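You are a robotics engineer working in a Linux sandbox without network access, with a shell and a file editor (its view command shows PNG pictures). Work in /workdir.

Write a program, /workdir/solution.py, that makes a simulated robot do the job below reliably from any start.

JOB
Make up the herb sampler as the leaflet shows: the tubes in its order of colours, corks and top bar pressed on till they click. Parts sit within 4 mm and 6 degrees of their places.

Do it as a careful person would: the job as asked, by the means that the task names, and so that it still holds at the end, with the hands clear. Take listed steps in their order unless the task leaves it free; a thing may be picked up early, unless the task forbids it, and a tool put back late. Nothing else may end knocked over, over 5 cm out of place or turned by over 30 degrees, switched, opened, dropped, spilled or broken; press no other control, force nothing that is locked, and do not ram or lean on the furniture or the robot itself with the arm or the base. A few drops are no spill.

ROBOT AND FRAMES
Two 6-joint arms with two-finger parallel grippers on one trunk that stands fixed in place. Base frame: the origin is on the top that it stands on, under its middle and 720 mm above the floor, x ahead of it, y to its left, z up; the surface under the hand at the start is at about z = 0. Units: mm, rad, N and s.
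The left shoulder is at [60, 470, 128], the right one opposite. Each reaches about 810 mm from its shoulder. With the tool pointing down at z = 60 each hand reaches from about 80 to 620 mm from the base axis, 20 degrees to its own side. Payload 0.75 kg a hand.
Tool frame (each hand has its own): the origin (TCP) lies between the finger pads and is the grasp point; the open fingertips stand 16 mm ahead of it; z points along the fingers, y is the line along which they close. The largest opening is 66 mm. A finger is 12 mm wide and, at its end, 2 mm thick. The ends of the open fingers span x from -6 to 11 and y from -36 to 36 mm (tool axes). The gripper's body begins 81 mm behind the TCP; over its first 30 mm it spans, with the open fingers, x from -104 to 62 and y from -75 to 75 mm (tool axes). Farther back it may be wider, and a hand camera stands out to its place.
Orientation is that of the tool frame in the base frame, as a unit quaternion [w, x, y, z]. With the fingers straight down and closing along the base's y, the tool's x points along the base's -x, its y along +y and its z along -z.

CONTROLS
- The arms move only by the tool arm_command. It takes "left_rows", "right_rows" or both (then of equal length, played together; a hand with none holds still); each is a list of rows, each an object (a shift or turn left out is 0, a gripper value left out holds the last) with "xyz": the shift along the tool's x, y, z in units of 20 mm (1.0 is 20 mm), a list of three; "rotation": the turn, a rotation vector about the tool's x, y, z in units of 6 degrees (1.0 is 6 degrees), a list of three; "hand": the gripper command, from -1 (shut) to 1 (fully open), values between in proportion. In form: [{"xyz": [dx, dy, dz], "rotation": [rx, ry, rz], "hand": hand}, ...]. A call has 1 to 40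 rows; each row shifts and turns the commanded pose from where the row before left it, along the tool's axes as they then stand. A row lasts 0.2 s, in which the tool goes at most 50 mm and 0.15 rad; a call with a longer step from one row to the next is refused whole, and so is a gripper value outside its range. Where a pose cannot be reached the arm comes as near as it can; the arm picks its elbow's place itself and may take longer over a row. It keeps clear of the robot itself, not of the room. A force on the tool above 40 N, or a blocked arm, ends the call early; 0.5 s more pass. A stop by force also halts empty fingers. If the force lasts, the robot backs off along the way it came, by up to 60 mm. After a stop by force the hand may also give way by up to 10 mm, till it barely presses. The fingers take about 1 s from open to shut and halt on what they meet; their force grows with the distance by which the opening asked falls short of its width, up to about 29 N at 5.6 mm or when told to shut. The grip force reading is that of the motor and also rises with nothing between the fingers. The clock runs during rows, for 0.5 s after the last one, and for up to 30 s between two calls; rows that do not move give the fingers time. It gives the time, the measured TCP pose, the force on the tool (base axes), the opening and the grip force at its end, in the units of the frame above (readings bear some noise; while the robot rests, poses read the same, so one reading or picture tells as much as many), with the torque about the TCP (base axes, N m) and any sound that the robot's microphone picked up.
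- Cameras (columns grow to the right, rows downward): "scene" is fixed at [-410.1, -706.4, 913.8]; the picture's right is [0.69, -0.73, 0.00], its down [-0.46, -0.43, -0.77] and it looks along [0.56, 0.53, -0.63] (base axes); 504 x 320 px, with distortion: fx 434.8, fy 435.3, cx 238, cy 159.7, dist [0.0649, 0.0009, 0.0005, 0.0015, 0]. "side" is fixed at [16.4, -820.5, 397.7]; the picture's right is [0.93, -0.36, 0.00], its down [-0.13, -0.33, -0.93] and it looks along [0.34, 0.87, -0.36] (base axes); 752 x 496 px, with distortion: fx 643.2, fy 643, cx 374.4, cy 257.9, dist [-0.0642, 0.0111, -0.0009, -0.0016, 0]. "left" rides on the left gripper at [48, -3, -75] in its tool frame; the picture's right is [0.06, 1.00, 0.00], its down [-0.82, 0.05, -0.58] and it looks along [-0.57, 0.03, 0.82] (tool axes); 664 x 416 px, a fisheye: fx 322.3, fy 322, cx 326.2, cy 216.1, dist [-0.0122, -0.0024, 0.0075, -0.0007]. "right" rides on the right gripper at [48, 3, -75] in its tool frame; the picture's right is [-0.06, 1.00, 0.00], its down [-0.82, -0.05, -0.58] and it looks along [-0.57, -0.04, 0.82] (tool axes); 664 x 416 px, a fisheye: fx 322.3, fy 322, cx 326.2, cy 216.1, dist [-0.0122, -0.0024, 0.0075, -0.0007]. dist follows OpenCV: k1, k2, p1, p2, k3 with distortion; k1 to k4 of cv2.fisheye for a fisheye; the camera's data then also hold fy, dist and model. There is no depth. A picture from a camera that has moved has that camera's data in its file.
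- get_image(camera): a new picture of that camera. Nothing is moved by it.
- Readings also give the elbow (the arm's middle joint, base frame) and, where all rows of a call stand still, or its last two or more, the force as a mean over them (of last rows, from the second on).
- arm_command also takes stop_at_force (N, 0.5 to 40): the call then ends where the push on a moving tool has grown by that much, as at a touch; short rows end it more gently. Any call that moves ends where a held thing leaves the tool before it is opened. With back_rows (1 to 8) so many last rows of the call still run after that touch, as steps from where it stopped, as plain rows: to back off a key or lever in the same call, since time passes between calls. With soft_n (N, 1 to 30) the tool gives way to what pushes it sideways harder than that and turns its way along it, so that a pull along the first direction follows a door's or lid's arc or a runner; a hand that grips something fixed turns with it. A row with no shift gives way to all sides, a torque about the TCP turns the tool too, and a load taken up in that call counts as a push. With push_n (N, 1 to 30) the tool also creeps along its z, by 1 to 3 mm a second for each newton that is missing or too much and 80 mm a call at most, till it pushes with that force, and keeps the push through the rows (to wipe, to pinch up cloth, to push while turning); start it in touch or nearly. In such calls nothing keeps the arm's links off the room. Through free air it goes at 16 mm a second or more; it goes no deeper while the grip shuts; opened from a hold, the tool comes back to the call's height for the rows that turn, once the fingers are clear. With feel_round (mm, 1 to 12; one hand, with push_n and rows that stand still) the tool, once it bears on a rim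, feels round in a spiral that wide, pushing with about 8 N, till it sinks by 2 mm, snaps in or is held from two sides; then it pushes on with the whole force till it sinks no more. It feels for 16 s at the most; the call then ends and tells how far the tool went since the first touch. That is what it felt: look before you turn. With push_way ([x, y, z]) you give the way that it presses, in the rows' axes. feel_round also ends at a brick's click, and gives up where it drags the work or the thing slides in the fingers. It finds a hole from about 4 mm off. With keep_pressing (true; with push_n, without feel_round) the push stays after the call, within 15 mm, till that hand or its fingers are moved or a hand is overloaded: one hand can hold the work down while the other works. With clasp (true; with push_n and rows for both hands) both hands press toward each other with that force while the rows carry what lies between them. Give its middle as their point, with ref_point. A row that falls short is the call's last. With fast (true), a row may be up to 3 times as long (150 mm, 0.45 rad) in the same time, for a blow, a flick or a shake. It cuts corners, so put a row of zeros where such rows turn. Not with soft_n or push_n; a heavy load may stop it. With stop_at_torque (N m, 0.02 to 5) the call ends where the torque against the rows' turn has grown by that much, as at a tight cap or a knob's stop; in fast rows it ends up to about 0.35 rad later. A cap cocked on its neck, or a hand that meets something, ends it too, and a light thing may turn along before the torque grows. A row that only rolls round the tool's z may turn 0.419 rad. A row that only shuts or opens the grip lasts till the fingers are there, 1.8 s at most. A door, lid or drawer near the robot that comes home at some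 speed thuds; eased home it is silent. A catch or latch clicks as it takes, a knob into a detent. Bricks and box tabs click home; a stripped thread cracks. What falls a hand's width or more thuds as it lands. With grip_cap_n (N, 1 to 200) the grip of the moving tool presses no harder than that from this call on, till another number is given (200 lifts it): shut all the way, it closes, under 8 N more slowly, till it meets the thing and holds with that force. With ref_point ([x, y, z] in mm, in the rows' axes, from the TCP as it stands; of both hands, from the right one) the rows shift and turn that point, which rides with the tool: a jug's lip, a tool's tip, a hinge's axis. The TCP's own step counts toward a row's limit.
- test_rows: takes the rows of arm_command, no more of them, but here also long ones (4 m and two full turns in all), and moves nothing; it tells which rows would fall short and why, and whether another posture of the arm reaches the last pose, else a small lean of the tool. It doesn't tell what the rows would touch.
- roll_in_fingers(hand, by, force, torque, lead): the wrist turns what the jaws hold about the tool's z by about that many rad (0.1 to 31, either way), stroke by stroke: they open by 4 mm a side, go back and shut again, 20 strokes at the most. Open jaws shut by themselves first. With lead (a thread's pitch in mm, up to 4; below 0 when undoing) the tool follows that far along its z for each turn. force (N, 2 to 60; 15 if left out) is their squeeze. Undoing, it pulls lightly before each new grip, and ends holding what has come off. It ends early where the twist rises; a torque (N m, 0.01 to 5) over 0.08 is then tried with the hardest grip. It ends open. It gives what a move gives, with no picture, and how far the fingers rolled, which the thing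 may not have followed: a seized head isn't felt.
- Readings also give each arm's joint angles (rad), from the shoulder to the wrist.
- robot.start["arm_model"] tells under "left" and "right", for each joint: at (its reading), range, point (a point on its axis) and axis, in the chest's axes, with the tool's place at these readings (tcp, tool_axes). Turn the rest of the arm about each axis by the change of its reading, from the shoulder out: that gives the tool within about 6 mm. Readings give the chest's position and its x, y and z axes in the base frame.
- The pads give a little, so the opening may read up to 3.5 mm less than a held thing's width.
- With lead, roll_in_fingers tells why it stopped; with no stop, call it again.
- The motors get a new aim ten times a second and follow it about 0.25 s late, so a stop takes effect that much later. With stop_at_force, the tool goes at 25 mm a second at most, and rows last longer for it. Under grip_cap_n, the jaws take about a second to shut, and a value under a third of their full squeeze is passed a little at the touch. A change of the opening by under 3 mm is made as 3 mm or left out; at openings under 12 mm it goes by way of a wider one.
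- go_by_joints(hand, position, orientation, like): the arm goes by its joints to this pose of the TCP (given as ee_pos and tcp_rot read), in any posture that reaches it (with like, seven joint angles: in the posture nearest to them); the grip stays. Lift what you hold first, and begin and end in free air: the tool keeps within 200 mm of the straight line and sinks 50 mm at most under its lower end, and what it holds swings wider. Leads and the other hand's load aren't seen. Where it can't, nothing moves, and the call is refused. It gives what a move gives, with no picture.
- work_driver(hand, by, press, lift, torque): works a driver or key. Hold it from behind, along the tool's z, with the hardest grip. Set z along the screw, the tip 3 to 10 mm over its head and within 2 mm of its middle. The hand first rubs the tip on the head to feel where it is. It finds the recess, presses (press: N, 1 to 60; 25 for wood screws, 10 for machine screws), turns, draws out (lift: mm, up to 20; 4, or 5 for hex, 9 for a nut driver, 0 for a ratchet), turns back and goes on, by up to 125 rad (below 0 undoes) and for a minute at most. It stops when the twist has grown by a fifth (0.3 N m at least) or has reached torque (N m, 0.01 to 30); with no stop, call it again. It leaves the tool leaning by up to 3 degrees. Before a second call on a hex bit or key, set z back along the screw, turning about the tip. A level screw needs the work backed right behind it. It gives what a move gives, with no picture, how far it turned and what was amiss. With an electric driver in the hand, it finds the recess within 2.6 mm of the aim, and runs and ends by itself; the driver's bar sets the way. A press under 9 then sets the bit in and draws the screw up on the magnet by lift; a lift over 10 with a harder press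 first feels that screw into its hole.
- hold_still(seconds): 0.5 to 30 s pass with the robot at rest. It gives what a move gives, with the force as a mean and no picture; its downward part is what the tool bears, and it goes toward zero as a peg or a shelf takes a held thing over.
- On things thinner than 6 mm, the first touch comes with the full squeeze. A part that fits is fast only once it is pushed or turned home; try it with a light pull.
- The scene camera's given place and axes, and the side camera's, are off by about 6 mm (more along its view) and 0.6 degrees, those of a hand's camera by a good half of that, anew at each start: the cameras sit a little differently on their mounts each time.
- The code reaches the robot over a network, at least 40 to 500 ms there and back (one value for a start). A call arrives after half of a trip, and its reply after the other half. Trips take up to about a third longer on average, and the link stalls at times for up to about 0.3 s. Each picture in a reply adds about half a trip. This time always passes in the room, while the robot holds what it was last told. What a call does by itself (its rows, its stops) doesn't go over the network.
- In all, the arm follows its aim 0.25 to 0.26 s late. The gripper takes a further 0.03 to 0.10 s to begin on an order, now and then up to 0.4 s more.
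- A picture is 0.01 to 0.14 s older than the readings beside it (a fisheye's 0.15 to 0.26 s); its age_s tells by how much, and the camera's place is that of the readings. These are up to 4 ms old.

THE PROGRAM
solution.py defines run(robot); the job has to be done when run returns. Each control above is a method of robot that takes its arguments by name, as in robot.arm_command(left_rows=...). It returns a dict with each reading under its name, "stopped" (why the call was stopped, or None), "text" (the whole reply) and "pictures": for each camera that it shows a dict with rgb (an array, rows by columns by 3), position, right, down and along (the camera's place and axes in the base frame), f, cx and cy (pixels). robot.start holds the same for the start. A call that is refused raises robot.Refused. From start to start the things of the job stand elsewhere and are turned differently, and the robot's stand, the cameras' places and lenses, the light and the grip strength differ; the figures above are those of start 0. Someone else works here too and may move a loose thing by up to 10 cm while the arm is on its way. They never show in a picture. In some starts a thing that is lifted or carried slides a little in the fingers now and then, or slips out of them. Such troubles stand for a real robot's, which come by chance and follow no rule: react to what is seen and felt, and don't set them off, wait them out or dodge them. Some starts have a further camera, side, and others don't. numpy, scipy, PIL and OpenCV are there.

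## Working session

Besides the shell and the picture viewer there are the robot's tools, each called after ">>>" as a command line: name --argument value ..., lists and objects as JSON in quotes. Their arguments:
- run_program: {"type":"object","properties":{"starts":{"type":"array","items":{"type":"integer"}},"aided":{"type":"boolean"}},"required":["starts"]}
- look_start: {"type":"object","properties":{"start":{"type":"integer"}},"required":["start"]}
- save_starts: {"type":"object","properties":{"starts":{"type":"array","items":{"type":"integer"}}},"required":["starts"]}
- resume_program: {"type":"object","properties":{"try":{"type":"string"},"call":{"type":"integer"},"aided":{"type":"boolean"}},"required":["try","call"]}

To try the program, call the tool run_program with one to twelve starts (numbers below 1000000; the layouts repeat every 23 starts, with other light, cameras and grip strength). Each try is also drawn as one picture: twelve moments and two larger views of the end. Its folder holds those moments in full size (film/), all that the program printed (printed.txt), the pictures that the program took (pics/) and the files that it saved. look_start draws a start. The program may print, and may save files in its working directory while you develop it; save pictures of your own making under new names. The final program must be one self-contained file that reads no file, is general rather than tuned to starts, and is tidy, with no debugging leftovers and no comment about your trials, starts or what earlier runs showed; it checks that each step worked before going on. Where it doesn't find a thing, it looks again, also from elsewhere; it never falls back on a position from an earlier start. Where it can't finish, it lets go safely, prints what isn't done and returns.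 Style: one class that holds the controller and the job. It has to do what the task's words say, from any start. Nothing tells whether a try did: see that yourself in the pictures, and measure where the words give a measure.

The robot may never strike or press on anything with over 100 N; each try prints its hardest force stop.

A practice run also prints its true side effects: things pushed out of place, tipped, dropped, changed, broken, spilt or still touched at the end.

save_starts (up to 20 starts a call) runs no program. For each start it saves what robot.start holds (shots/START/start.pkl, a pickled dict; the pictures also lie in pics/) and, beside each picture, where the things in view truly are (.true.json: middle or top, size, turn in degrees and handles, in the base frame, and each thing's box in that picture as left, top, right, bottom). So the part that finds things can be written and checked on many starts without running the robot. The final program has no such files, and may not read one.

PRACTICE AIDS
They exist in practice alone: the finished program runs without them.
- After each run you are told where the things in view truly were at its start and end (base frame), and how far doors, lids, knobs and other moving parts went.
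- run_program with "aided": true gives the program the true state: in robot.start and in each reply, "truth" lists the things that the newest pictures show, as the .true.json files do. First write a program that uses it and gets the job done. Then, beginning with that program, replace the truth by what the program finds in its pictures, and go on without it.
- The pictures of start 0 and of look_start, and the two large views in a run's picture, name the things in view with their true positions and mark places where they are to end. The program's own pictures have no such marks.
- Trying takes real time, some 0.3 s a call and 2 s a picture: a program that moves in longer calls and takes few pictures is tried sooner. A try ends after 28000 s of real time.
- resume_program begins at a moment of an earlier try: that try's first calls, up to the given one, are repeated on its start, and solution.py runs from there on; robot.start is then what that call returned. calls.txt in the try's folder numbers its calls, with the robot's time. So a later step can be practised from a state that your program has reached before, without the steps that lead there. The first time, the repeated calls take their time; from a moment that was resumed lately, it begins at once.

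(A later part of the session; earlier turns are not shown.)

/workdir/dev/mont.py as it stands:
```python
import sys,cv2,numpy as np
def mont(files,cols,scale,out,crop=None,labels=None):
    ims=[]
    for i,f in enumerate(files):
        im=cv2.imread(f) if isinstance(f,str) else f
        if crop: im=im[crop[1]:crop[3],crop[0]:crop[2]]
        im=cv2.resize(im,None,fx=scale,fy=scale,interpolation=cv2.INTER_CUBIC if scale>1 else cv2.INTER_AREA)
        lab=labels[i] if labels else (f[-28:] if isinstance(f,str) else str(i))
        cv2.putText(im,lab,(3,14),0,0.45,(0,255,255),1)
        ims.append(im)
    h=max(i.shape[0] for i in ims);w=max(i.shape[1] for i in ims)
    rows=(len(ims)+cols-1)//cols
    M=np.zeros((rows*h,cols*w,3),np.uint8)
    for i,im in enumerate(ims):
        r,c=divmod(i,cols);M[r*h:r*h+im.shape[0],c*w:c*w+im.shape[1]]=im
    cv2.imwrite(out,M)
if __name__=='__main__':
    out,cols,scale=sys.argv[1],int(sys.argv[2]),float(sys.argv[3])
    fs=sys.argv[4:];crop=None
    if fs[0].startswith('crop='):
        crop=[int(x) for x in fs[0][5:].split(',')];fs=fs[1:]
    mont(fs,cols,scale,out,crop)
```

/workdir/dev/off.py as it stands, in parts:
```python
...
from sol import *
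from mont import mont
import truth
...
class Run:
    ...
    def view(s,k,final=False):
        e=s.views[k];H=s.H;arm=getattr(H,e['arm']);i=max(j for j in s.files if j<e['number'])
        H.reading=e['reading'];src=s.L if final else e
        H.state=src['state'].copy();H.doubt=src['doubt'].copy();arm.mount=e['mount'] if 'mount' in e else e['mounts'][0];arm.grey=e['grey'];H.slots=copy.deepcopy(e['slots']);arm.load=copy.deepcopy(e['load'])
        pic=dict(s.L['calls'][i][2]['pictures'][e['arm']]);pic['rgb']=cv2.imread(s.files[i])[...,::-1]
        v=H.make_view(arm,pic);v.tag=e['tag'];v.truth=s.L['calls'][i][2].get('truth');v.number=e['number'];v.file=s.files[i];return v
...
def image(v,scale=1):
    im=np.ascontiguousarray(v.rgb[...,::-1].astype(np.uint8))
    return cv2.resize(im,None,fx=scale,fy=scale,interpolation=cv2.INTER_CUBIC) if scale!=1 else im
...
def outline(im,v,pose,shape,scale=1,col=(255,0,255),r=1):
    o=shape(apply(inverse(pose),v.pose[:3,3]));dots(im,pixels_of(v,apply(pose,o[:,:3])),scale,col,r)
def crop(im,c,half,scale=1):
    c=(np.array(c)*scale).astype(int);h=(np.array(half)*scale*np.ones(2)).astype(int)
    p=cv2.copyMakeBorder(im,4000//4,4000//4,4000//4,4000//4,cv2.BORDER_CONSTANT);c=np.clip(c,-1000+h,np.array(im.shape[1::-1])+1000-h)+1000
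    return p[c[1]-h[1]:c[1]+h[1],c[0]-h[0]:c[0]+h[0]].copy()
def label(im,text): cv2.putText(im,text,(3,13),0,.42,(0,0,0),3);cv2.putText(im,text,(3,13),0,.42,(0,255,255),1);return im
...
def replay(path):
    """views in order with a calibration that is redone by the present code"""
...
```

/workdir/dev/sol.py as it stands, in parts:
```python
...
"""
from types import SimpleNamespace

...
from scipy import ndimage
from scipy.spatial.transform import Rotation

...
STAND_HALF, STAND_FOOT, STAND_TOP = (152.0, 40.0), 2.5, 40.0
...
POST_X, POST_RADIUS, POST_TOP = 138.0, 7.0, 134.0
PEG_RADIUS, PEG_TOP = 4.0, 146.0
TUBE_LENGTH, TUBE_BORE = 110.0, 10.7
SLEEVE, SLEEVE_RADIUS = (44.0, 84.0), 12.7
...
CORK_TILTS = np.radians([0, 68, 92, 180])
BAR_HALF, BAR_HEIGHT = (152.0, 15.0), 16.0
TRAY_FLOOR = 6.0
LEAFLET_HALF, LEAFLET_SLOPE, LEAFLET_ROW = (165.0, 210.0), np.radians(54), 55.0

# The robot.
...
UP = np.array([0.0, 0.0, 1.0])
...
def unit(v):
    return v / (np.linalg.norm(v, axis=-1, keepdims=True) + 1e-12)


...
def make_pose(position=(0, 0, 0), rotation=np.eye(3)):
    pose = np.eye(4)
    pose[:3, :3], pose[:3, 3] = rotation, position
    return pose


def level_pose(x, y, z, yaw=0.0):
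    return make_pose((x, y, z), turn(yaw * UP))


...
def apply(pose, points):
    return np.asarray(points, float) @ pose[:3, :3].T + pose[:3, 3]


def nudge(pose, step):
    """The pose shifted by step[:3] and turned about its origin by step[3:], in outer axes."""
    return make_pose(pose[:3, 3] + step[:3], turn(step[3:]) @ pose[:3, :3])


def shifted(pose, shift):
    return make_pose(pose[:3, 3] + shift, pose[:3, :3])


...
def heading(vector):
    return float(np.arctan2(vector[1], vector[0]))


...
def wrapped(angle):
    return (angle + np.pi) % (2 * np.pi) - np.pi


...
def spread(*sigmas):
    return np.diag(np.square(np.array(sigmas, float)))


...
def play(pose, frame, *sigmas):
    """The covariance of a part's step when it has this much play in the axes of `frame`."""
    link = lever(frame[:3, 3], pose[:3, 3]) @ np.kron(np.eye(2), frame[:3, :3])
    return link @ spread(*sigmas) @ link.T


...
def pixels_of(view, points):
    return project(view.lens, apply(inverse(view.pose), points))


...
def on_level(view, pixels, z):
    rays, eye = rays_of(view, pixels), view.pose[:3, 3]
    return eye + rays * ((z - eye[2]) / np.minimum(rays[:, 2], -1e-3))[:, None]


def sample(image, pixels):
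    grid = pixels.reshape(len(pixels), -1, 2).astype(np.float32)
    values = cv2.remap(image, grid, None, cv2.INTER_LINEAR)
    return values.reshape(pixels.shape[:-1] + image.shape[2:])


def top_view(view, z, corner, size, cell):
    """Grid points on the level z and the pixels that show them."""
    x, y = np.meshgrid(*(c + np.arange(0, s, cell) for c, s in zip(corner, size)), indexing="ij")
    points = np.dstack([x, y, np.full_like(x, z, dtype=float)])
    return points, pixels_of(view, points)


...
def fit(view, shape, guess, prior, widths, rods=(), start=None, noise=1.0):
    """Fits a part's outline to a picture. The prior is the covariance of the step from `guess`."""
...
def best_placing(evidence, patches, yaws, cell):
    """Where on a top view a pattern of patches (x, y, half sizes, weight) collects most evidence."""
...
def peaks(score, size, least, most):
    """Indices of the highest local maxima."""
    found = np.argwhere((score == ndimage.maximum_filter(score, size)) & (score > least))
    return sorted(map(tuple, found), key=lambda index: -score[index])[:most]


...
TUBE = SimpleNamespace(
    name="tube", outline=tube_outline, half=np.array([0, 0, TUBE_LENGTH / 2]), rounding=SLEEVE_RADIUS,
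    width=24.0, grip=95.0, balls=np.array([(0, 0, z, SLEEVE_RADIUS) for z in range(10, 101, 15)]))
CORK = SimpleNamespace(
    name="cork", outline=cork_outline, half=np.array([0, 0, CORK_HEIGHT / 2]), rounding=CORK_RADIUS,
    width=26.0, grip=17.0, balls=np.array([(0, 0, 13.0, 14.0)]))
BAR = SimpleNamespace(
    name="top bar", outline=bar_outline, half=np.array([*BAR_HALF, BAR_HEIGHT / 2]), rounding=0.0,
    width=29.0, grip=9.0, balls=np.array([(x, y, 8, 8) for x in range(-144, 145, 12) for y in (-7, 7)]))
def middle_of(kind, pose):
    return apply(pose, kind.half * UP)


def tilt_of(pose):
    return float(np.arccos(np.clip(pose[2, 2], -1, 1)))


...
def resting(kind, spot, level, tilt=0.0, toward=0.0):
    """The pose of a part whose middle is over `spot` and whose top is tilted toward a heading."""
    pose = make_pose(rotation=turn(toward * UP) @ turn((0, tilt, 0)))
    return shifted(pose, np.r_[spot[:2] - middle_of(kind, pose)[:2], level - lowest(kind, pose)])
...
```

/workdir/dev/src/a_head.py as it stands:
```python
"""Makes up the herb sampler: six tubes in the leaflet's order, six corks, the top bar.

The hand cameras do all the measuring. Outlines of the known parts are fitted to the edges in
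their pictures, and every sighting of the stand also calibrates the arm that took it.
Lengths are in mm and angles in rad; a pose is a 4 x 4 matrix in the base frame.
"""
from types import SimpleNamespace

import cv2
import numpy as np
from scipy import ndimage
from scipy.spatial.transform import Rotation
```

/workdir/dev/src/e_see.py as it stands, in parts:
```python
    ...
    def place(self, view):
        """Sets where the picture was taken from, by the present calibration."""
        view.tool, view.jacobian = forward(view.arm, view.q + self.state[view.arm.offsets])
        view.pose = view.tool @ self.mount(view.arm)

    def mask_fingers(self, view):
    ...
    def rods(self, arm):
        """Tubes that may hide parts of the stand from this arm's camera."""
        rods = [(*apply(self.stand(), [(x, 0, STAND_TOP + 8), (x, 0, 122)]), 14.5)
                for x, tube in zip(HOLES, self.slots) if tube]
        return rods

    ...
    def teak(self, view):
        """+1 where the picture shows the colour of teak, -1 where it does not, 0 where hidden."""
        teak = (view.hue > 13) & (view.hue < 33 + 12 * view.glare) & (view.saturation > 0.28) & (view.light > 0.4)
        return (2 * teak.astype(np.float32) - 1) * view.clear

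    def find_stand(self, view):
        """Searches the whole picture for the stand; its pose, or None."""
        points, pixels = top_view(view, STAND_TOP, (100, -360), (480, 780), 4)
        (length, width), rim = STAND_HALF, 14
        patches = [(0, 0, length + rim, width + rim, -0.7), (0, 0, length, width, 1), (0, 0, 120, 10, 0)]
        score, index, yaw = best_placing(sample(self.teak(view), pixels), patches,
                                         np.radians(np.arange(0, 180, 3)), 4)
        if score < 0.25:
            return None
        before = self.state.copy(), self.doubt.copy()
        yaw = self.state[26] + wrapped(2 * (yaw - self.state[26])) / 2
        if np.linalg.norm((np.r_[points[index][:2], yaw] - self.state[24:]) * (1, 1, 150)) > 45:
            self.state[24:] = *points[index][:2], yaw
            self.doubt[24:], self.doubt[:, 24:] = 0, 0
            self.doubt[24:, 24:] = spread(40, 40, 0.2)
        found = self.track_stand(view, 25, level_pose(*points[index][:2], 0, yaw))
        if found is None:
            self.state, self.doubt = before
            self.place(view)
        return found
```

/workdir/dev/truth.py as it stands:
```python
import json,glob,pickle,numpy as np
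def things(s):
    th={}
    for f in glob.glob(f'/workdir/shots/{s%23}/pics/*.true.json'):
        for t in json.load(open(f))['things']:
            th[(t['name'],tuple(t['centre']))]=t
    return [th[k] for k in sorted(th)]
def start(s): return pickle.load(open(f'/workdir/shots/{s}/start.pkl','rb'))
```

```bash
cd /workdir/dev; cat > src/f_find.py <<'E'
    # ------------------------------------------------------------ finding the loose parts

    def search(self, view, shape, guess, prior, tries, rods=(), enough=0.85):
        """The best of several fits that start at random within the prior."""
        best = fit(view, shape, guess, prior, (5, 3, 2), rods)
        for step in self.random.multivariate_normal(np.zeros(6), prior, tries):
            if best.share > enough:
                break
            other = fit(view, shape, guess, prior, (9, 6, 4, 3, 2), rods, nudge(guess, 0.7 * step))
            best = other if other.hits > best.hits else best
        return best

    def off_the_stand(self, view):
        """1 where the picture shows neither the fingers nor the stand and what it holds."""
        free = view.clear.copy()
        for pose, half, rounding in self.stand_solids():
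            corners = np.mgrid[-1:2:2, -1:2:2, -1:2:2].reshape(3, -1).T * (half + (rounding + 2, rounding + 2, 1))
            for piece in np.linspace(-0.8, 0.8, 5):
                points = corners * (0.2, 1, 1) + (piece * corners[-1, 0], 0, 0)
                pixels = np.clip(pixels_of(view, apply(pose, points)), -2000, 2000).astype(np.int32)
                cv2.fillConvexPoly(free, cv2.convexHull(pixels), 0)
        return free

    def stand_solids(self):
        stand = self.stand()
        solids = [(stand @ level_pose(0, 0, STAND_TOP / 2), np.r_[STAND_HALF, STAND_TOP / 2], 0.0)]
        solids += [(stand @ level_pose(x, 0, PEG_TOP / 2), PEG_TOP / 2 * UP, POST_RADIUS) for x in (-POST_X, POST_X)]
        return solids

    def sleeve_colour(self, view, feet, axis=UP, across=(-8, 0, 8), heights=(49, 64, 79)):
        """The colours on the near side of the sleeves of tubes with their feet at these points."""
        side = unit(np.cross(axis, view.pose[:3, 3] - feet))
        near = np.cross(side, axis)
        spots = [feet + z * axis + y * side + np.sqrt(max(0, SLEEVE_RADIUS ** 2 - y * y)) * near
                 for z in heights for y in across]
        return np.array([sample(view.colour * view.free[..., None], pixels_of(view, spot)) for spot in spots])

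    def find_tubes(self, view):
        """The upright tubes that this picture shows outside the stand."""
        view.free = self.off_the_stand(view)
        feet = top_view(view, TRAY_FLOOR, *TABLE, 3)[0]
        inside = self.sleeve_colour(view, feet)
        hue = unit(inside.mean(0))
        around = np.vstack([self.sleeve_colour(view, feet, across=(-18, 18), heights=(64,)),
                            self.sleeve_colour(view, feet, across=(0,), heights=(36,))])
        score = np.sort((inside * hue).sum(-1), 0)[1:5].mean(0) - np.maximum((around * hue).sum(-1), 0).mean(0)
        tubes = []
        for index in peaks(cv2.GaussianBlur(score, (0, 0), 0.8), 7, 0.12, 14):
            found = self.search(view, tube_outline, make_pose(feet[index]),
                                spread(5, 5, 4, 0.01, 0.01, 0.001), 6, self.rods(view.arm))
            colour = np.median(self.sleeve_colour(view, found.pose[None, :3, 3])[:, 0], axis=0)
            if found.share > 0.6 and found.hits > 30 and np.linalg.norm(colour) > 0.2:
                tubes.append(SimpleNamespace(kind=TUBE, colour=colour, **vars(found)))
        return tubes

    def cork_colour(self, view):
        """+1 where the picture shows the colour of cork, -1 where it does not, 0 where hidden."""
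        pale = (abs(view.hue - 40) < 12) & (view.saturation > 0.2) & (view.saturation < 0.6) & (view.light > 0.5)
        glaring = view.glare & (abs(view.hue - 50) < 20) & (view.saturation > 0.06)
        return (2 * (pale | glaring).astype(np.float32) - 1) * self.off_the_stand(view)

    def fit_cork(self, view, spot, doubt):
        """Tries every way in which a cork can rest near `spot`, and returns the best fit."""
        fits = []
        for tilt in CORK_TILTS:
            lying = 1 < tilt < 2
            for toward in np.radians(np.arange(0, 360, 20) if lying else np.zeros(5)):
                guess = resting(CORK, spot, TRAY_FLOOR / 2, tilt, toward)
                prior = play(guess, make_pose(middle_of(CORK, guess)), doubt, doubt, 4, 0.03, 0.03, 0.3 if lying else 0.001)
                start = shifted(guess, self.random.normal(size=3) * (0 if lying else 2))
                fits.append(fit(view, cork_outline, guess, prior, (7, 5, 3, 2), self.rods(view.arm), start))
        return max(fits, key=lambda found: found.share * min(found.hits, 40))

    def find_corks(self, view):
        """The corks that this picture shows outside the stand."""
        points, pixels = top_view(view, 15, *TABLE, 2)
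        radius = np.hypot(*np.mgrid[-12:13, -12:13]) * 2
        disc, rim = radius < 9.5, abs(radius - 22) < 2
        score = cv2.filter2D(sample(self.cork_colour(view), pixels), -1, disc / disc.sum() - rim / rim.sum())
        corks = []
        for index in peaks(cv2.GaussianBlur(score, (0, 0), 1.5), 11, 0.9, 10):
            found = self.fit_cork(view, points[index], 3)
            found.score = score[index]
            if found.share > 0.6 and found.hits > 30:
                corks.append(SimpleNamespace(kind=CORK, **vars(found)))
        return corks

    def find_bars(self, view):
        """The top bar, if this picture shows it on the table."""
        points, pixels = top_view(view, BAR_HEIGHT, *TABLE, 3)
        (length, width), rim = BAR_HALF, 18
        patches = [(0, 0, length + 24, width + rim, -0.8), (0, 0, length + 3, width + 7, 0), (0, 0, length, width - 3, 1)]
        score, index, yaw = best_placing(sample(self.teak(view) * self.off_the_stand(view), pixels), patches,
                                         np.radians(np.arange(0, 180, 2)), 3)
        found = self.search(view, bar_outline, level_pose(*points[index][:2], 0, yaw),
                            spread(8, 8, 4, 0.02, 0.02, 0.04), 15, self.rods(view.arm))
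        found.score = score
        return [SimpleNamespace(kind=BAR, **vars(found))] if score > 0.4 and found.share > 0.6 and found.hits > 50 else []

    def plate_on(self, view, side):
        """How much of the stand's long face on this side is label plate; None if it is not in view."""
        face = apply(self.stand(), [(x, side * STAND_HALF[1], z) for x in range(-90, 91, 6) for z in (17, 21, 25)])
        pixels, outward = pixels_of(view, face), side * self.stand()[:3, 1]
        seen = (sample(view.clear, pixels) > 0.9) & (unit(view.pose[:3, 3] - face) @ outward > 0.2)
        if seen.sum() < 20:
            return None
        return sample(view.hue, pixels[seen]), sample(view.saturation, pixels[seen]), sample(view.light, pixels[seen])

    def read_leaflet(self, view, tubes):
        """The tubes in the order of the leaflet's finished picture, left to right, and the row's ends."""
        maps, spots = [], []
        for tube in tubes:
            off = np.degrees(wrapped(np.radians(view.hue) - heading(tube.colour)))
            shows = np.clip(view.saturation, 0, 0.6) * np.exp(-(off / 16) ** 4) * self.off_the_stand(view)
            shows = cv2.GaussianBlur(shows.astype(np.float32), (0, 0), 2.0)
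            maps.append(cv2.dilate(shows, np.ones((3, 3))))
            spots += [index[::-1] for index in peaks(cv2.GaussianBlur(shows, (0, 0), 2.5), 11, 0.12, 25)]
        best, maps = (0.15, None, None), np.dstack(maps)
        for left, right in permutations(on_level(view, np.array(spots, float), LEAFLET_ROW), 2):
            if 60 < np.linalg.norm(left - right) < 130 and unit(left - right)[1] > 0.7:
                row = pixels_of(view, np.linspace(left, right, 6))
                table = np.array([sample(maps[..., k], row) for k in range(6)]).T
                places, order = linear_sum_assignment(np.log(table + 0.01), maximize=True)
                score = (table[places, order].min() + table[places, order].mean()) / 2
                if table[places, order].min() > 0.12 and score > best[0]:
                    best = score, [tubes[k] for k in order], (left, right)
        return best

E
python3 - <<'E'
s=open('src/a_head.py').read()
s=s.replace("from types import","from itertools import permutations, product\nfrom types import").replace("from scipy.spatial","from scipy.optimize import linear_sum_assignment\nfrom scipy.spatial")
open('src/a_head.py','w').write(s)
s=open('src/b_const.py').read()
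s=s.replace("TRAY_FLOOR = 6.0\n","TRAY_FLOOR = 6.0\nTABLE = (100, -540), (480, 1140)\n")
open('src/b_const.py','w').write(s)
s=open('src/e_see.py').read()
s=s.replace("top_view(view, STAND_TOP, (100, -360), (480, 780), 4)","top_view(view, STAND_TOP, *TABLE, 4)")
open('src/e_see.py','w').write(s)
s=open('off.py').read()
s+='''
def views_of(path,*tags):
    """views with the final offline calibration"""
    st=pickle.load(open(path+'/recal.pkl','rb'))
    for H,v in replay(path):
        if v.tag.startswith(tags):
            H.state,H.doubt=st[0].copy(),st[1].copy();H.place(v);H.mask_fingers(v);yield H,v
def nearest(seed,word,p):
    ts=[t for t in truth.things(seed) if word in t['name']]
    if not ts: return None,np.full(3,999.)
    t=min(ts,key=lambda t:np.linalg.norm(t['centre']-p));return t,p-t['centre']
RUNS=sorted(glob.glob('/workdir/runs/00[79]*'))
def pmap(f,xs):
    from multiprocessing import Pool
    with Pool(2) as P: return P.map(f,xs)
'''
s="import os\nos.environ['OMP_NUM_THREADS']=os.environ['OPENBLAS_NUM_THREADS']='1'\n"+s.replace("from mont import mont","cv2.setNumThreads(0)\nfrom mont import mont")
open('off.py','w').write(s)
E
cat src/*.py > sol.py
cat > t26.py <<'E'
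from off import *
import time
def one(p):
    out=[];tubes=None
    for H,v in views_of(p,'tubes'):
        t0=time.time();ts=H.find_tubes(v);good=[];bad=[]
        for t in ts:
            tr,d=nearest(v.seed,' tube',middle_of(TUBE,t.pose))
            (good if np.linalg.norm(d)<18 else bad).append((t,d))
        D=np.array([d for t,d in good])
        out.append('%s %s n=%d spread %.1f share %.2f bad %s %.1fs'%(p[-8:],v.tag,len(good),abs(D-np.median(D,0)).max(),min(t.share for t,d in good),[(t.pose[:2,3].round().tolist(),round(t.share,2),t.hits,round(np.degrees(heading(t.colour)))) for t,d in bad],time.time()-t0))
        if len(good)==6: tubes=[t for t,d in good]
    if tubes:
      for H,v in views_of(p,'leaflet','stand0'):
        sc,order,ends=H.read_leaflet(v,tubes)
        out.append('    %s %s %.2f %s'%(v.arm.name[0],v.tag,sc,order and ([round(np.degrees(heading(t.colour))) for t in order],np.round(ends)[:,:2].tolist())))
    return '\n'.join(out)
print('\n'.join(pmap(one,RUNS)))
E
python3 t26.py
```

```text
7_start0 tubes0 n=5 spread 3.1 share 0.78 bad [([335.0, 185.0], 0.61, 44, 30)] 0.4s
7_start0 tubes1 n=4 spread 3.5 share 0.82 bad [([316.0, 303.0], 0.67, 47, -4), ([402.0, 166.0], 0.73, 38, 48)] 0.4s
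7_start5 tubes0 n=6 spread 5.3 share 0.85 bad [] 0.3s
7_start5 tubes1 n=5 spread 16.4 share 0.61 bad [] 0.4s
    l stand0 0.31 ([111, -2, 46, -131, 22, -79], [[589.0, 11.0], [565.0, -73.0]])
    l leaflet 0.15 None
    r stand0 0.30 ([111, -2, 46, -131, 22, -79], [[591.0, 22.0], [566.0, -71.0]])
9_start1 tubes1 n=6 spread 4.3 share 0.86 bad [([358.0, 357.0], 0.62, 45, -128), ([356.0, 293.0], 0.72, 52, 28)] 0.3s
9_start1 tubes0 n=6 spread 3.1 share 0.89 bad [([357.0, 447.0], 0.63, 31, -4)] 0.4s
    l stand0 0.34 ([116, -3, 45, -133, 22, -78], [[539.0, 46.0], [534.0, -40.0]])
    l leaflet 0.40 ([116, -3, 45, -133, 22, -78], [[537.0, 50.0], [533.0, -40.0]])
    r stand0 0.33 ([116, -3, 45, -133, 22, -78], [[538.0, 57.0], [532.0, -38.0]])
_start10 tubes1 n=3 spread 0.8 share 0.93 bad [([372.0, 366.0], 0.65, 47, 79), ([536.0, -14.0], 0.71, 51, 31)] 0.3s
_start10 tubes0 n=4 spread 11.9 share 0.62 bad [] 0.4s
_start11 tubes1 n=3 spread 8.5 share 0.64 bad [([374.0, 398.0], 0.62, 45, -75), ([369.0, 329.0], 0.64, 46, 54)] 0.5s
_start11 tubes0 n=5 spread 1.8 share 0.83 bad [] 0.4s
_start12 tubes1 n=5 spread 4.6 share 0.88 bad [] 0.3s
_start12 tubes0 n=7 spread 13.4 share 0.72 bad [([358.0, 346.0], 0.68, 49, -128), ([346.0, 418.0], 0.62, 45, -6)] 0.3s
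_start15 tubes1 n=4 spread 4.5 share 0.79 bad [([347.0, 313.0], 0.62, 45, -129)] 0.4s
_start15 tubes0 n=6 spread 1.3 share 0.86 bad [([360.0, 332.0], 0.62, 45, -127), ([339.0, 404.0], 0.61, 44, -6), ([368.0, 267.0], 0.72, 48, 22)] 0.2s
    l stand0 0.31 ([116, -2, 46, -131, 21, -78], [[584.0, 114.0], [555.0, 26.0]])
    l leaflet 0.15 None
    r stand0 0.15 None
9_start2 tubes1 n=7 spread 10.7 share 0.62 bad [([366.0, 454.0], 0.65, 47, -5)] 0.5s
9_start2 tubes0 n=6 spread 3.1 share 0.72 bad [] 0.4s
    l stand0 0.30 ([114, -2, 47, -132, 20, -75], [[575.0, 224.0], [546.0, 131.0]])
    l leaflet 0.15 None
    r stand0 0.15 None
_start20 tubes1 n=5 spread 3.4 share 0.81 bad [] 0.4s
_start20 tubes0 n=7 spread 11.7 share 0.71 bad [] 0.4s
_start22 tubes1 n=4 spread 2.3 share 0.82 bad [([339.0, 321.0], 0.61, 44, -5)] 0.5s
_start22 tubes0 n=5 spread 5.8 share 0.82 bad [([351.0, 342.0], 0.65, 47, -5), ([332.0, 269.0], 0.71, 51, -126)] 0.5s
9_start4 tubes1 n=6 spread 2.1 share 0.76 bad [([366.0, 387.0], 0.65, 47, -5), ([340.0, 322.0], 0.62, 45, -126)] 0.5s
9_start4 tubes0 n=7 spread 6.8 share 0.69 bad [] 0.3s
    l stand0 0.31 ([108, 0, 45, -128, 22, -74], [[577.0, 53.0], [557.0, -35.0]])
    l leaflet 0.38 ([108, 0, 45, -128, 22, -74], [[575.0, 58.0], [558.0, -33.0]])
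    r stand0 0.28 ([108, 0, 45, -128, 22, -74], [[576.0, 63.0], [556.0, -31.0]])
9_start6 tubes1 n=5 spread 14.5 share 0.61 bad [] 0.4s
9_start6 tubes0 n=5 spread 10.3 share 0.69 bad [([405.0, 261.0], 0.67, 36, 52)] 0.4s
9_start8 tubes1 n=5 spread 4.1 share 0.82 bad [([330.0, 295.0], 0.65, 33, 25)] 0.4s
9_start8 tubes0 n=7 spread 19.0 share 0.69 bad [([346.0, 446.0], 0.69, 50, -7)] 0.4s
9_start9 tubes1 n=3 spread 2.1 share 0.72 bad [] 0.6s
9_start9 tubes0 n=3 spread 2.1 share 0.86 bad [] 0.5s
```

```bash
cd /workdir/dev; cat > t27.py <<'E'
from off import *
ims=[]
for s,tag in ((1,'tubes1'),(10,'tubes0'),(10,'tubes1'),(15,'tubes0'),(9,'tubes0'),(22,'tubes0'),(8,'tubes0'),(6,'tubes0')):
    for H,v in views_of(f'/workdir/runs/009_start{s}',tag):
        im=image(v,2);ts=H.find_tubes(v)
        for t in ts: outline(im,v,t.pose,tube_outline,2,(255,0,255) if t.share>.75 else (0,0,0),1)
        c=pixels_of(v,np.array([t for t in truth.things(s) if 'block' in t['name']][0]['centre'])+[0,0,50])
        ims.append(label(crop(im,c,115,2),f'{s} {tag}'))
mont(ims,4,1,'/tmp/a.png',labels=['']*8)
E
python3 t27.py
```

```text
Traceback (most recent call last):
  File "/workdir/dev/t27.py", line 7, in <module>
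    c=pixels_of(v,np.array([t for t in truth.things(s) if 'block' in t['name']][0]['centre'])+[0,0,50])
                           ~~~~~~~~~~~~~~~~~~~~~~~~~~~~~~~~~~~~~~~~~~~~~~~~~~~~^^^
IndexError: list index out of range
```

View /tmp/a.png

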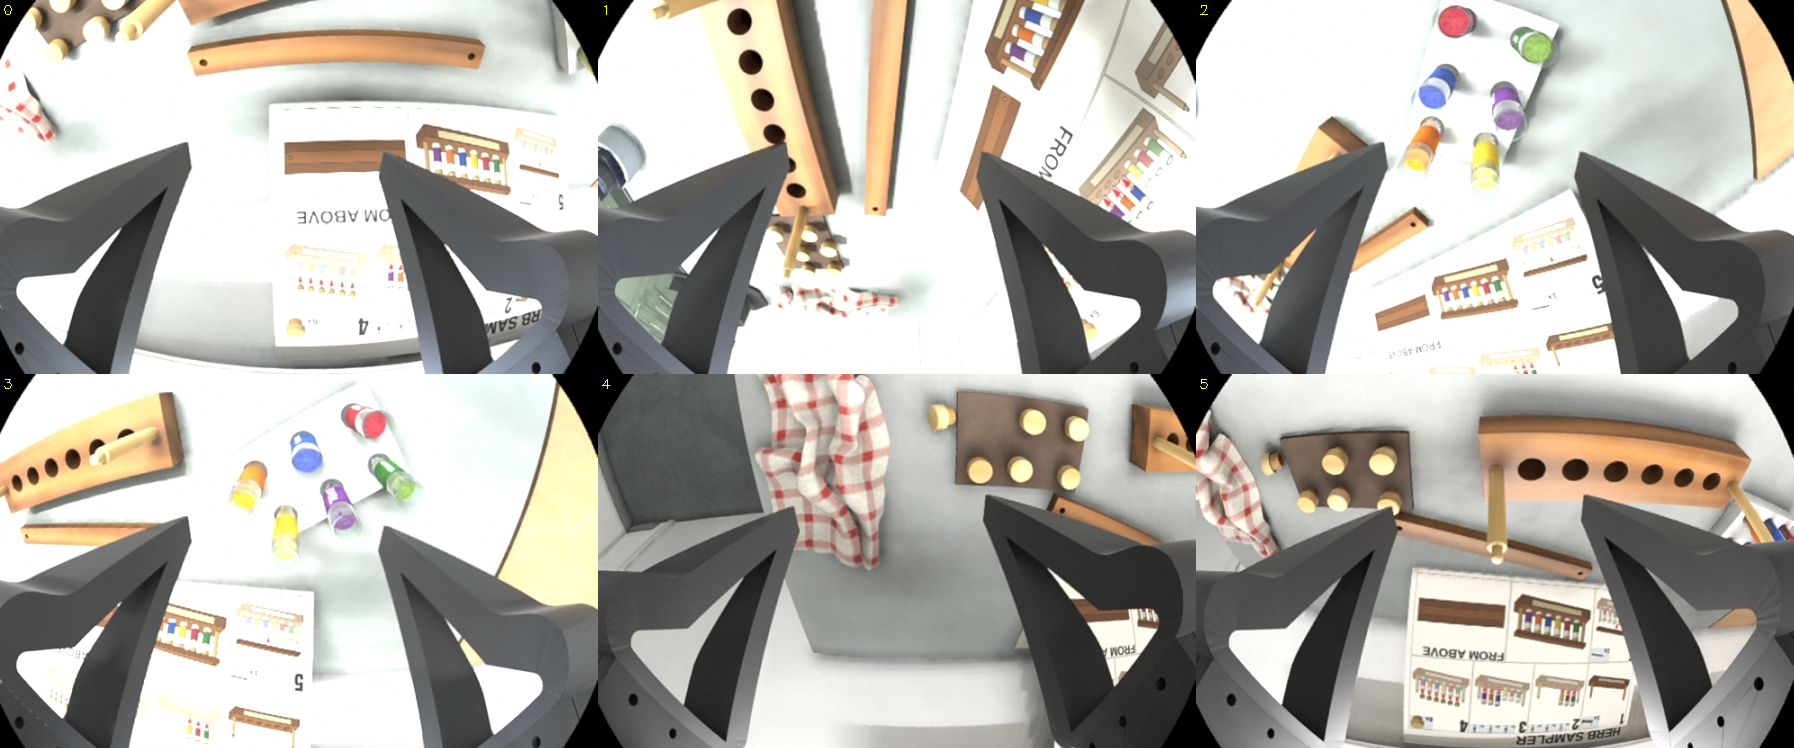

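```bash
cd /workdir/dev; rm -f /tmp/a.png; sed -i "s/np.array(\[t for t in truth.things(s) if 'block' in t\['name'\]\]\[0\]\['centre'\])+\[0,0,50\]/np.mean([t['centre'] for t in truth.things(s) if t['name'].endswith('tube')],0)/" t27.py; python3 t27.py; python3 -c "
import truth
print([(s,sum(t['name'].endswith('tube') for t in truth.things(s)),sum(t['name']=='cork' for t in truth.things(s))) for s in range(23)])"
```

```text
[(0, 6, 6), (1, 6, 6), (2, 6, 6), (3, 6, 6), (4, 6, 6), (5, 6, 6), (6, 6, 6), (7, 6, 6), (8, 6, 6), (9, 6, 6), (10, 6, 6), (11, 6, 6), (12, 6, 6), (13, 6, 6), (14, 6, 6), (15, 6, 6), (16, 6, 6), (17, 6, 6), (18, 6, 6), (19, 6, 6), (20, 6, 6), (21, 6, 6), (22, 6, 6)]
```

View /tmp/a.png

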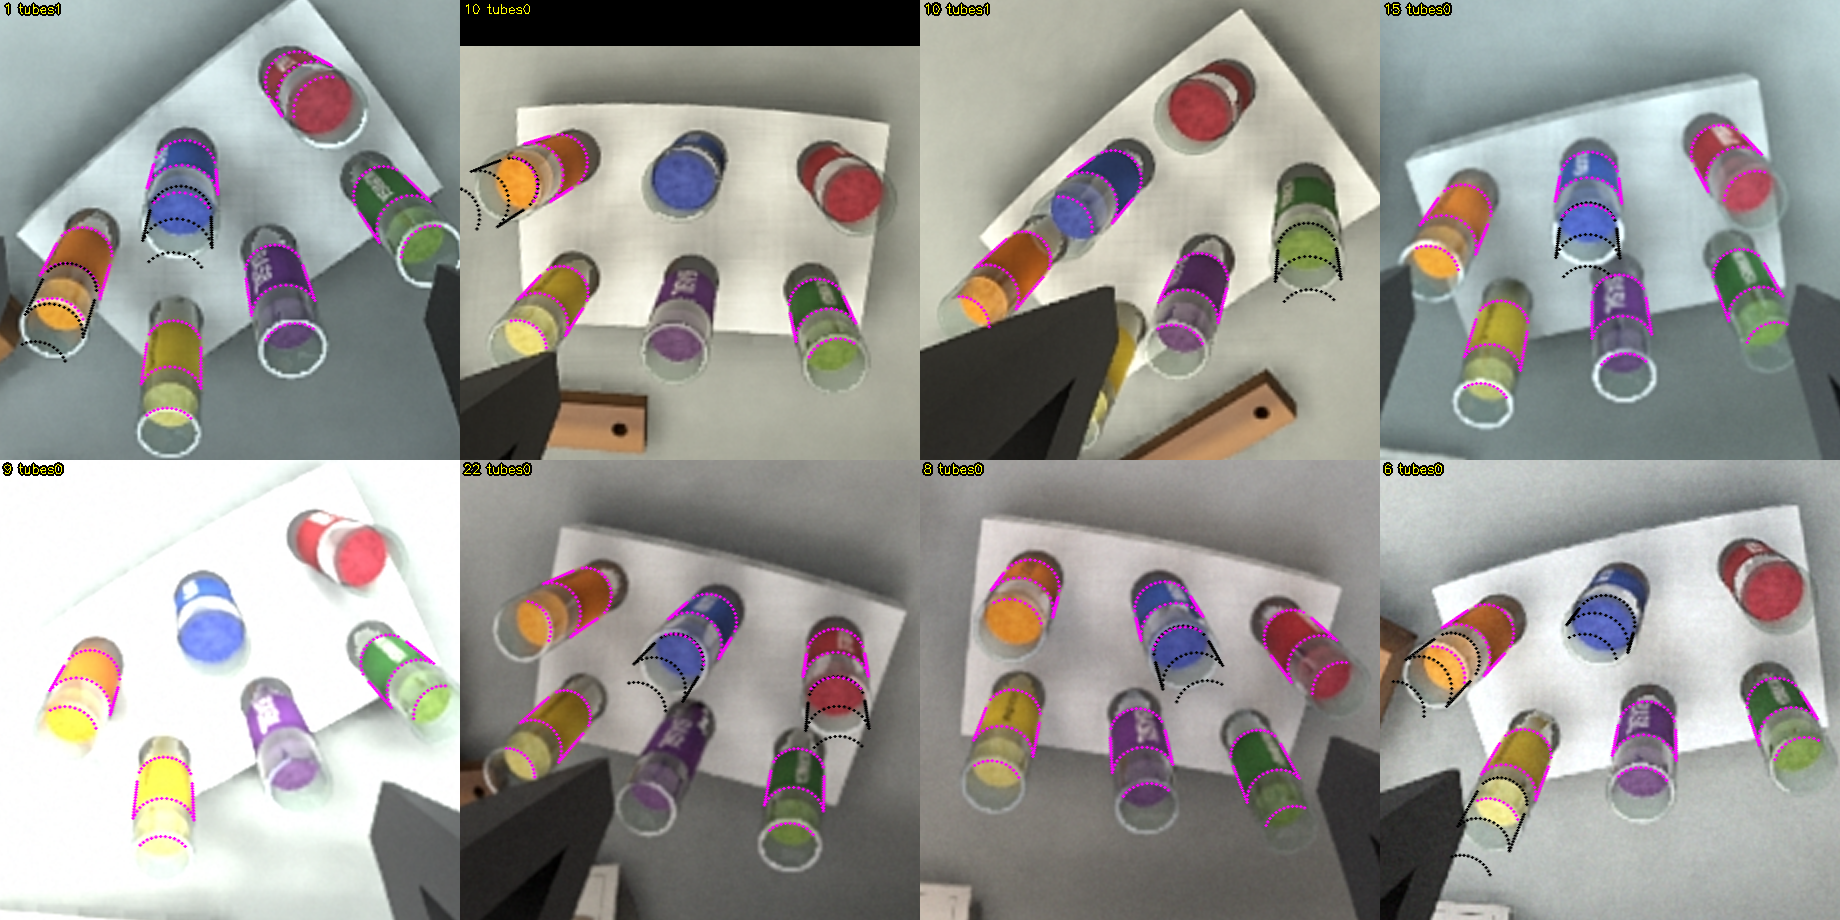

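```bash
cd /workdir/dev; python3 - <<'E'
s=open('src/f_find.py').read()
a=s.index("        around = np.vstack([self.sleeve_colour");b=s.index("    def cork_colour")
s=s[:a]+'''        around = self.sleeve_colour(view, feet, across=(-18, 18), heights=(64,))
        herb = sample(view.colour, pixels_of(view, feet + HERB_TOP * UP))
        score = np.sort((inside * hue).sum(-1), 0)[2:7].mean(0)
        score = np.minimum(score, 0.6 * score + (herb * hue).sum(-1)) - np.maximum((around * hue).sum(-1), 0).mean(0)
        tubes = []
        for index in peaks(cv2.GaussianBlur(score, (0, 0), 0.8), 7, 0.1, 16):
            found = self.search(view, tube_outline, make_pose(feet[index]),
                                spread(5, 5, 4, 0.01, 0.01, 0.001), 8, self.rods(view.arm))
            colour = np.median(self.sleeve_colour(view, found.pose[None, :3, 3])[:, 0], axis=0)
            if found.share > 0.74 and found.hits > 30 and np.linalg.norm(colour) > 0.18:
                tubes.append(SimpleNamespace(kind=TUBE, colour=colour, **vars(found)))
        return tubes

'''+s[b:]
open('src/f_find.py','w').write(s)
s=open('src/b_const.py').read()
s=s.replace("TUBE_LENGTH, TUBE_BORE = 110.0, 10.7","TUBE_LENGTH, TUBE_BORE, HERB_TOP = 110.0, 10.7, 97.0")
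open('src/b_const.py','w').write(s)
E
cat src/*.py > sol.py; python3 t26.py | grep tubes
cat > t28.py <<'E'
from off import *
import time
def one(p):
    out=[]
    for H,v in views_of(p,'corks','cork_','stand0'):
        if v.arm.name=='left': continue
        t0=time.time();ts=H.find_corks(v);good=[];bad=[]
        for t in ts:
            tr,d=nearest(v.seed,'cork',middle_of(CORK,t.pose));t.tr=tr
            (good if np.linalg.norm(d)<22 else bad).append((t,d))
        wrong=[(t.tr['tilt'],round(np.degrees(tilt_of(t.pose))),round(t.share,2)) for t,d in good if abs(t.tr['tilt']-np.degrees(tilt_of(t.pose)))>10]
        D=np.array([d for t,d in good]+[[0,0,0]]*(not good))
        out.append('%s %s n=%d sp %.1f sh %.2f sc %.2f wrong %s bad %s %.1fs'%(p[-8:],v.tag,len(good),abs(D-np.median(D,0)).max(),min([t.share for t,d in good]+[1]),min([t.score for t,d in good]+[2]),wrong,[(t.pose[:2,3].round().tolist(),round(t.share,2),t.hits,round(float(t.score),2)) for t,d in bad],time.time()-t0))
    return '\n'.join(out)
print('\n'.join(pmap(one,RUNS)))
E
python3 t28.py
```

```text
7_start0 tubes0 n=5 spread 3.1 share 0.88 bad [] 0.6s
7_start0 tubes1 n=4 spread 3.5 share 0.82 bad [] 0.6s
7_start5 tubes0 n=6 spread 5.0 share 0.85 bad [] 0.4s
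7_start5 tubes1 n=5 spread 3.7 share 0.88 bad [] 0.7s
9_start1 tubes1 n=6 spread 4.6 share 0.88 bad [] 0.5s
9_start1 tubes0 n=6 spread 1.7 share 0.89 bad [] 0.5s
_start10 tubes1 n=4 spread 1.0 share 0.92 bad [] 0.3s
_start10 tubes0 n=6 spread 6.1 share 0.76 bad [] 0.5s
_start11 tubes1 n=4 spread 2.8 share 0.88 bad [] 0.7s
_start11 tubes0 n=5 spread 2.5 share 0.81 bad [] 0.6s
_start12 tubes1 n=5 spread 4.3 share 0.88 bad [] 0.6s
_start12 tubes0 n=6 spread 5.0 share 0.89 bad [] 0.4s
_start15 tubes1 n=5 spread 3.9 share 0.79 bad [] 0.7s
_start15 tubes0 n=6 spread 1.2 share 0.86 bad [] 0.5s
9_start2 tubes1 n=5 spread 4.9 share 0.90 bad [] 0.7s
9_start2 tubes0 n=5 spread 1.3 share 0.76 bad [] 0.5s
_start20 tubes1 n=5 spread 3.5 share 0.81 bad [] 0.5s
_start20 tubes0 n=6 spread 2.7 share 0.78 bad [] 0.5s
_start22 tubes1 n=4 spread 2.0 share 0.82 bad [] 0.7s
_start22 tubes0 n=6 spread 5.6 share 0.85 bad [] 0.6s
9_start4 tubes1 n=6 spread 1.9 share 0.75 bad [] 0.7s
9_start4 tubes0 n=5 spread 2.2 share 0.85 bad [] 0.4s
9_start6 tubes1 n=5 spread 3.7 share 0.86 bad [] 0.5s
9_start6 tubes0 n=4 spread 2.6 share 0.86 bad [] 0.5s
9_start8 tubes1 n=6 spread 4.2 share 0.81 bad [] 0.7s
9_start8 tubes0 n=6 spread 4.7 share 0.81 bad [] 0.6s
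9_start9 tubes1 n=4 spread 1.6 share 0.81 bad [] 0.7s
9_start9 tubes0 n=6 spread 3.0 share 0.79 bad [] 0.7s
7_start0 stand0 n=5 sp 3.7 sh 0.88 sc 1.33 wrong [] bad [([582.0, -31.0], 0.68, 56, 1.33), ([360.0, 311.0], 0.79, 56, 1.27)] 1.7s
7_start0 corks0 n=5 sp 3.5 sh 0.86 sc 1.79 wrong [] bad [] 1.2s
7_start0 corks1 n=6 sp 2.7 sh 0.83 sc 1.99 wrong [] bad [([583.0, 52.0], 0.75, 49, 1.34)] 1.6s
7_start0 cork_hi n=1 sp 0.0 sh 0.78 sc 2.00 wrong [] bad [] 0.2s
7_start0 cork_lo n=0 sp 0.0 sh 1.00 sc 2.00 wrong [] bad [] 0.2s
7_start0 cork_hi n=5 sp 2.2 sh 0.90 sc 1.67 wrong [] bad [] 1.1s
7_start0 cork_lo n=5 sp 11.1 sh 0.61 sc 1.33 wrong [(0, 179, 0.61)] bad [] 1.1s
7_start0 cork_hi n=2 sp 0.6 sh 0.94 sc 2.00 wrong [] bad [] 0.5s
7_start0 cork_lo n=2 sp 0.7 sh 0.95 sc 2.00 wrong [] bad [] 0.4s
7_start5 stand0 n=5 sp 4.4 sh 0.71 sc 1.62 wrong [(93, 69, 0.79)] bad [([340.0, 308.0], 0.64, 58, 1.48), ([397.0, 411.0], 0.78, 46, 1.23)] 1.8s
7_start5 corks0 n=5 sp 2.8 sh 0.87 sc 1.74 wrong [] bad [] 1.1s
7_start5 corks1 n=5 sp 1.6 sh 0.81 sc 1.97 wrong [] bad [([583.0, -18.0], 0.65, 43, 1.55)] 1.3s
7_start5 cork_hi n=2 sp 0.4 sh 0.62 sc 2.00 wrong [(93, 178, 0.62), (93, 67, 0.65)] bad [] 0.9s
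7_start5 cork_hi n=2 sp 1.0 sh 0.97 sc 1.97 wrong [] bad [] 1.0s
7_start5 cork_hi n=4 sp 2.2 sh 0.91 sc 1.72 wrong [] bad [] 1.1s
7_start5 cork_lo n=4 sp 2.5 sh 0.80 sc 1.60 wrong [] bad [] 1.1s
9_start1 corks0 n=6 sp 3.3 sh 0.92 sc 1.99 wrong [] bad [] 1.3s
9_start1 stand0 n=4 sp 5.0 sh 0.89 sc 1.67 wrong [] bad [([576.0, 31.0], 0.75, 56, 1.91), ([544.0, 57.0], 0.72, 55, 1.6), ([532.0, -28.0], 0.67, 60, 1.42), ([533.0, -6.0], 0.62, 56, 1.33), ([585.0, 72.0], 0.69, 51, 1.17)] 2.2s
_start10 corks0 n=6 sp 6.8 sh 0.88 sc 2.00 wrong [] bad [] 1.3s
_start10 stand0 n=4 sp 3.7 sh 0.84 sc 1.81 wrong [] bad [([330.0, 395.0], 0.68, 44, 1.84), ([369.0, 292.0], 0.64, 45, 1.87), ([395.0, 380.0], 0.81, 47, 1.68), ([563.0, -88.0], 0.68, 56, 1.55)] 2.0s
_start11 corks0 n=6 sp 3.7 sh 0.95 sc 1.98 wrong [] bad [] 1.3s
_start11 stand0 n=5 sp 4.2 sh 0.92 sc 1.70 wrong [] bad [([574.0, 67.0], 0.69, 47, 1.4)] 1.3s
_start12 corks0 n=6 sp 4.9 sh 0.70 sc 2.00 wrong [] bad [] 1.3s
_start12 stand0 n=5 sp 4.0 sh 0.61 sc 1.59 wrong [(93, 69, 0.61)] bad [([575.0, 50.0], 0.66, 59, 1.74)] 1.3s
_start15 corks0 n=6 sp 3.9 sh 0.86 sc 2.00 wrong [] bad [] 1.3s
_start15 stand0 n=4 sp 4.4 sh 0.91 sc 1.58 wrong [] bad [([585.0, 95.0], 0.65, 43, 1.35), ([410.0, 408.0], 0.83, 48, 1.08)] 1.5s
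9_start2 corks0 n=6 sp 5.1 sh 0.86 sc 1.74 wrong [] bad [] 1.3s
9_start2 stand0 n=5 sp 2.6 sh 0.88 sc 1.70 wrong [] bad [] 1.1s
_start20 corks0 n=5 sp 3.3 sh 0.88 sc 2.00 wrong [] bad [] 1.3s
_start20 stand0 n=5 sp 3.2 sh 0.90 sc 1.42 wrong [] bad [([396.0, 423.0], 0.71, 47, 1.91), ([567.0, 8.0], 0.65, 59, 1.55), ([358.0, 316.0], 0.7, 49, 1.34), ([410.0, 313.0], 0.82, 41, 1.17)] 2.3s
_start22 corks0 n=5 sp 4.8 sh 0.92 sc 2.00 wrong [] bad [] 1.1s
_start22 stand0 n=3 sp 6.3 sh 0.89 sc 1.67 wrong [] bad [([326.0, 349.0], 0.68, 48, 1.99), ([371.0, 242.0], 0.65, 46, 1.84), ([550.0, 0.0], 0.61, 51, 1.49), ([387.0, 309.0], 0.68, 51, 1.53)] 1.6s
9_start4 corks0 n=5 sp 3.9 sh 0.83 sc 2.00 wrong [] bad [] 1.1s
9_start4 stand0 n=6 sp 3.1 sh 0.88 sc 1.22 wrong [] bad [([352.0, 425.0], 0.82, 54, 1.81), ([379.0, 289.0], 0.62, 56, 1.39), ([555.0, -18.0], 0.62, 56, 1.25)] 2.3s
9_start6 corks0 n=6 sp 4.6 sh 0.80 sc 1.67 wrong [] bad [] 1.3s
9_start6 stand0 n=3 sp 3.0 sh 0.77 sc 1.64 wrong [] bad [([371.0, 374.0], 0.65, 58, 1.56), ([549.0, 55.0], 0.65, 45, 1.52), ([558.0, 81.0], 0.67, 44, 1.46)] 1.3s
9_start8 corks0 n=6 sp 5.7 sh 0.91 sc 2.00 wrong [] bad [] 1.3s
9_start8 stand0 n=5 sp 5.1 sh 0.86 sc 1.71 wrong [] bad [([580.0, 95.0], 0.63, 52, 1.78), ([381.0, 470.0], 0.76, 50, 1.74), ([395.0, 331.0], 0.79, 50, 1.44)] 1.8s
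9_start9 corks0 n=6 sp 3.3 sh 0.83 sc 2.00 wrong [] bad [] 1.3s
9_start9 stand0 n=4 sp 3.0 sh 0.86 sc 1.56 wrong [] bad [] 1.1s
```

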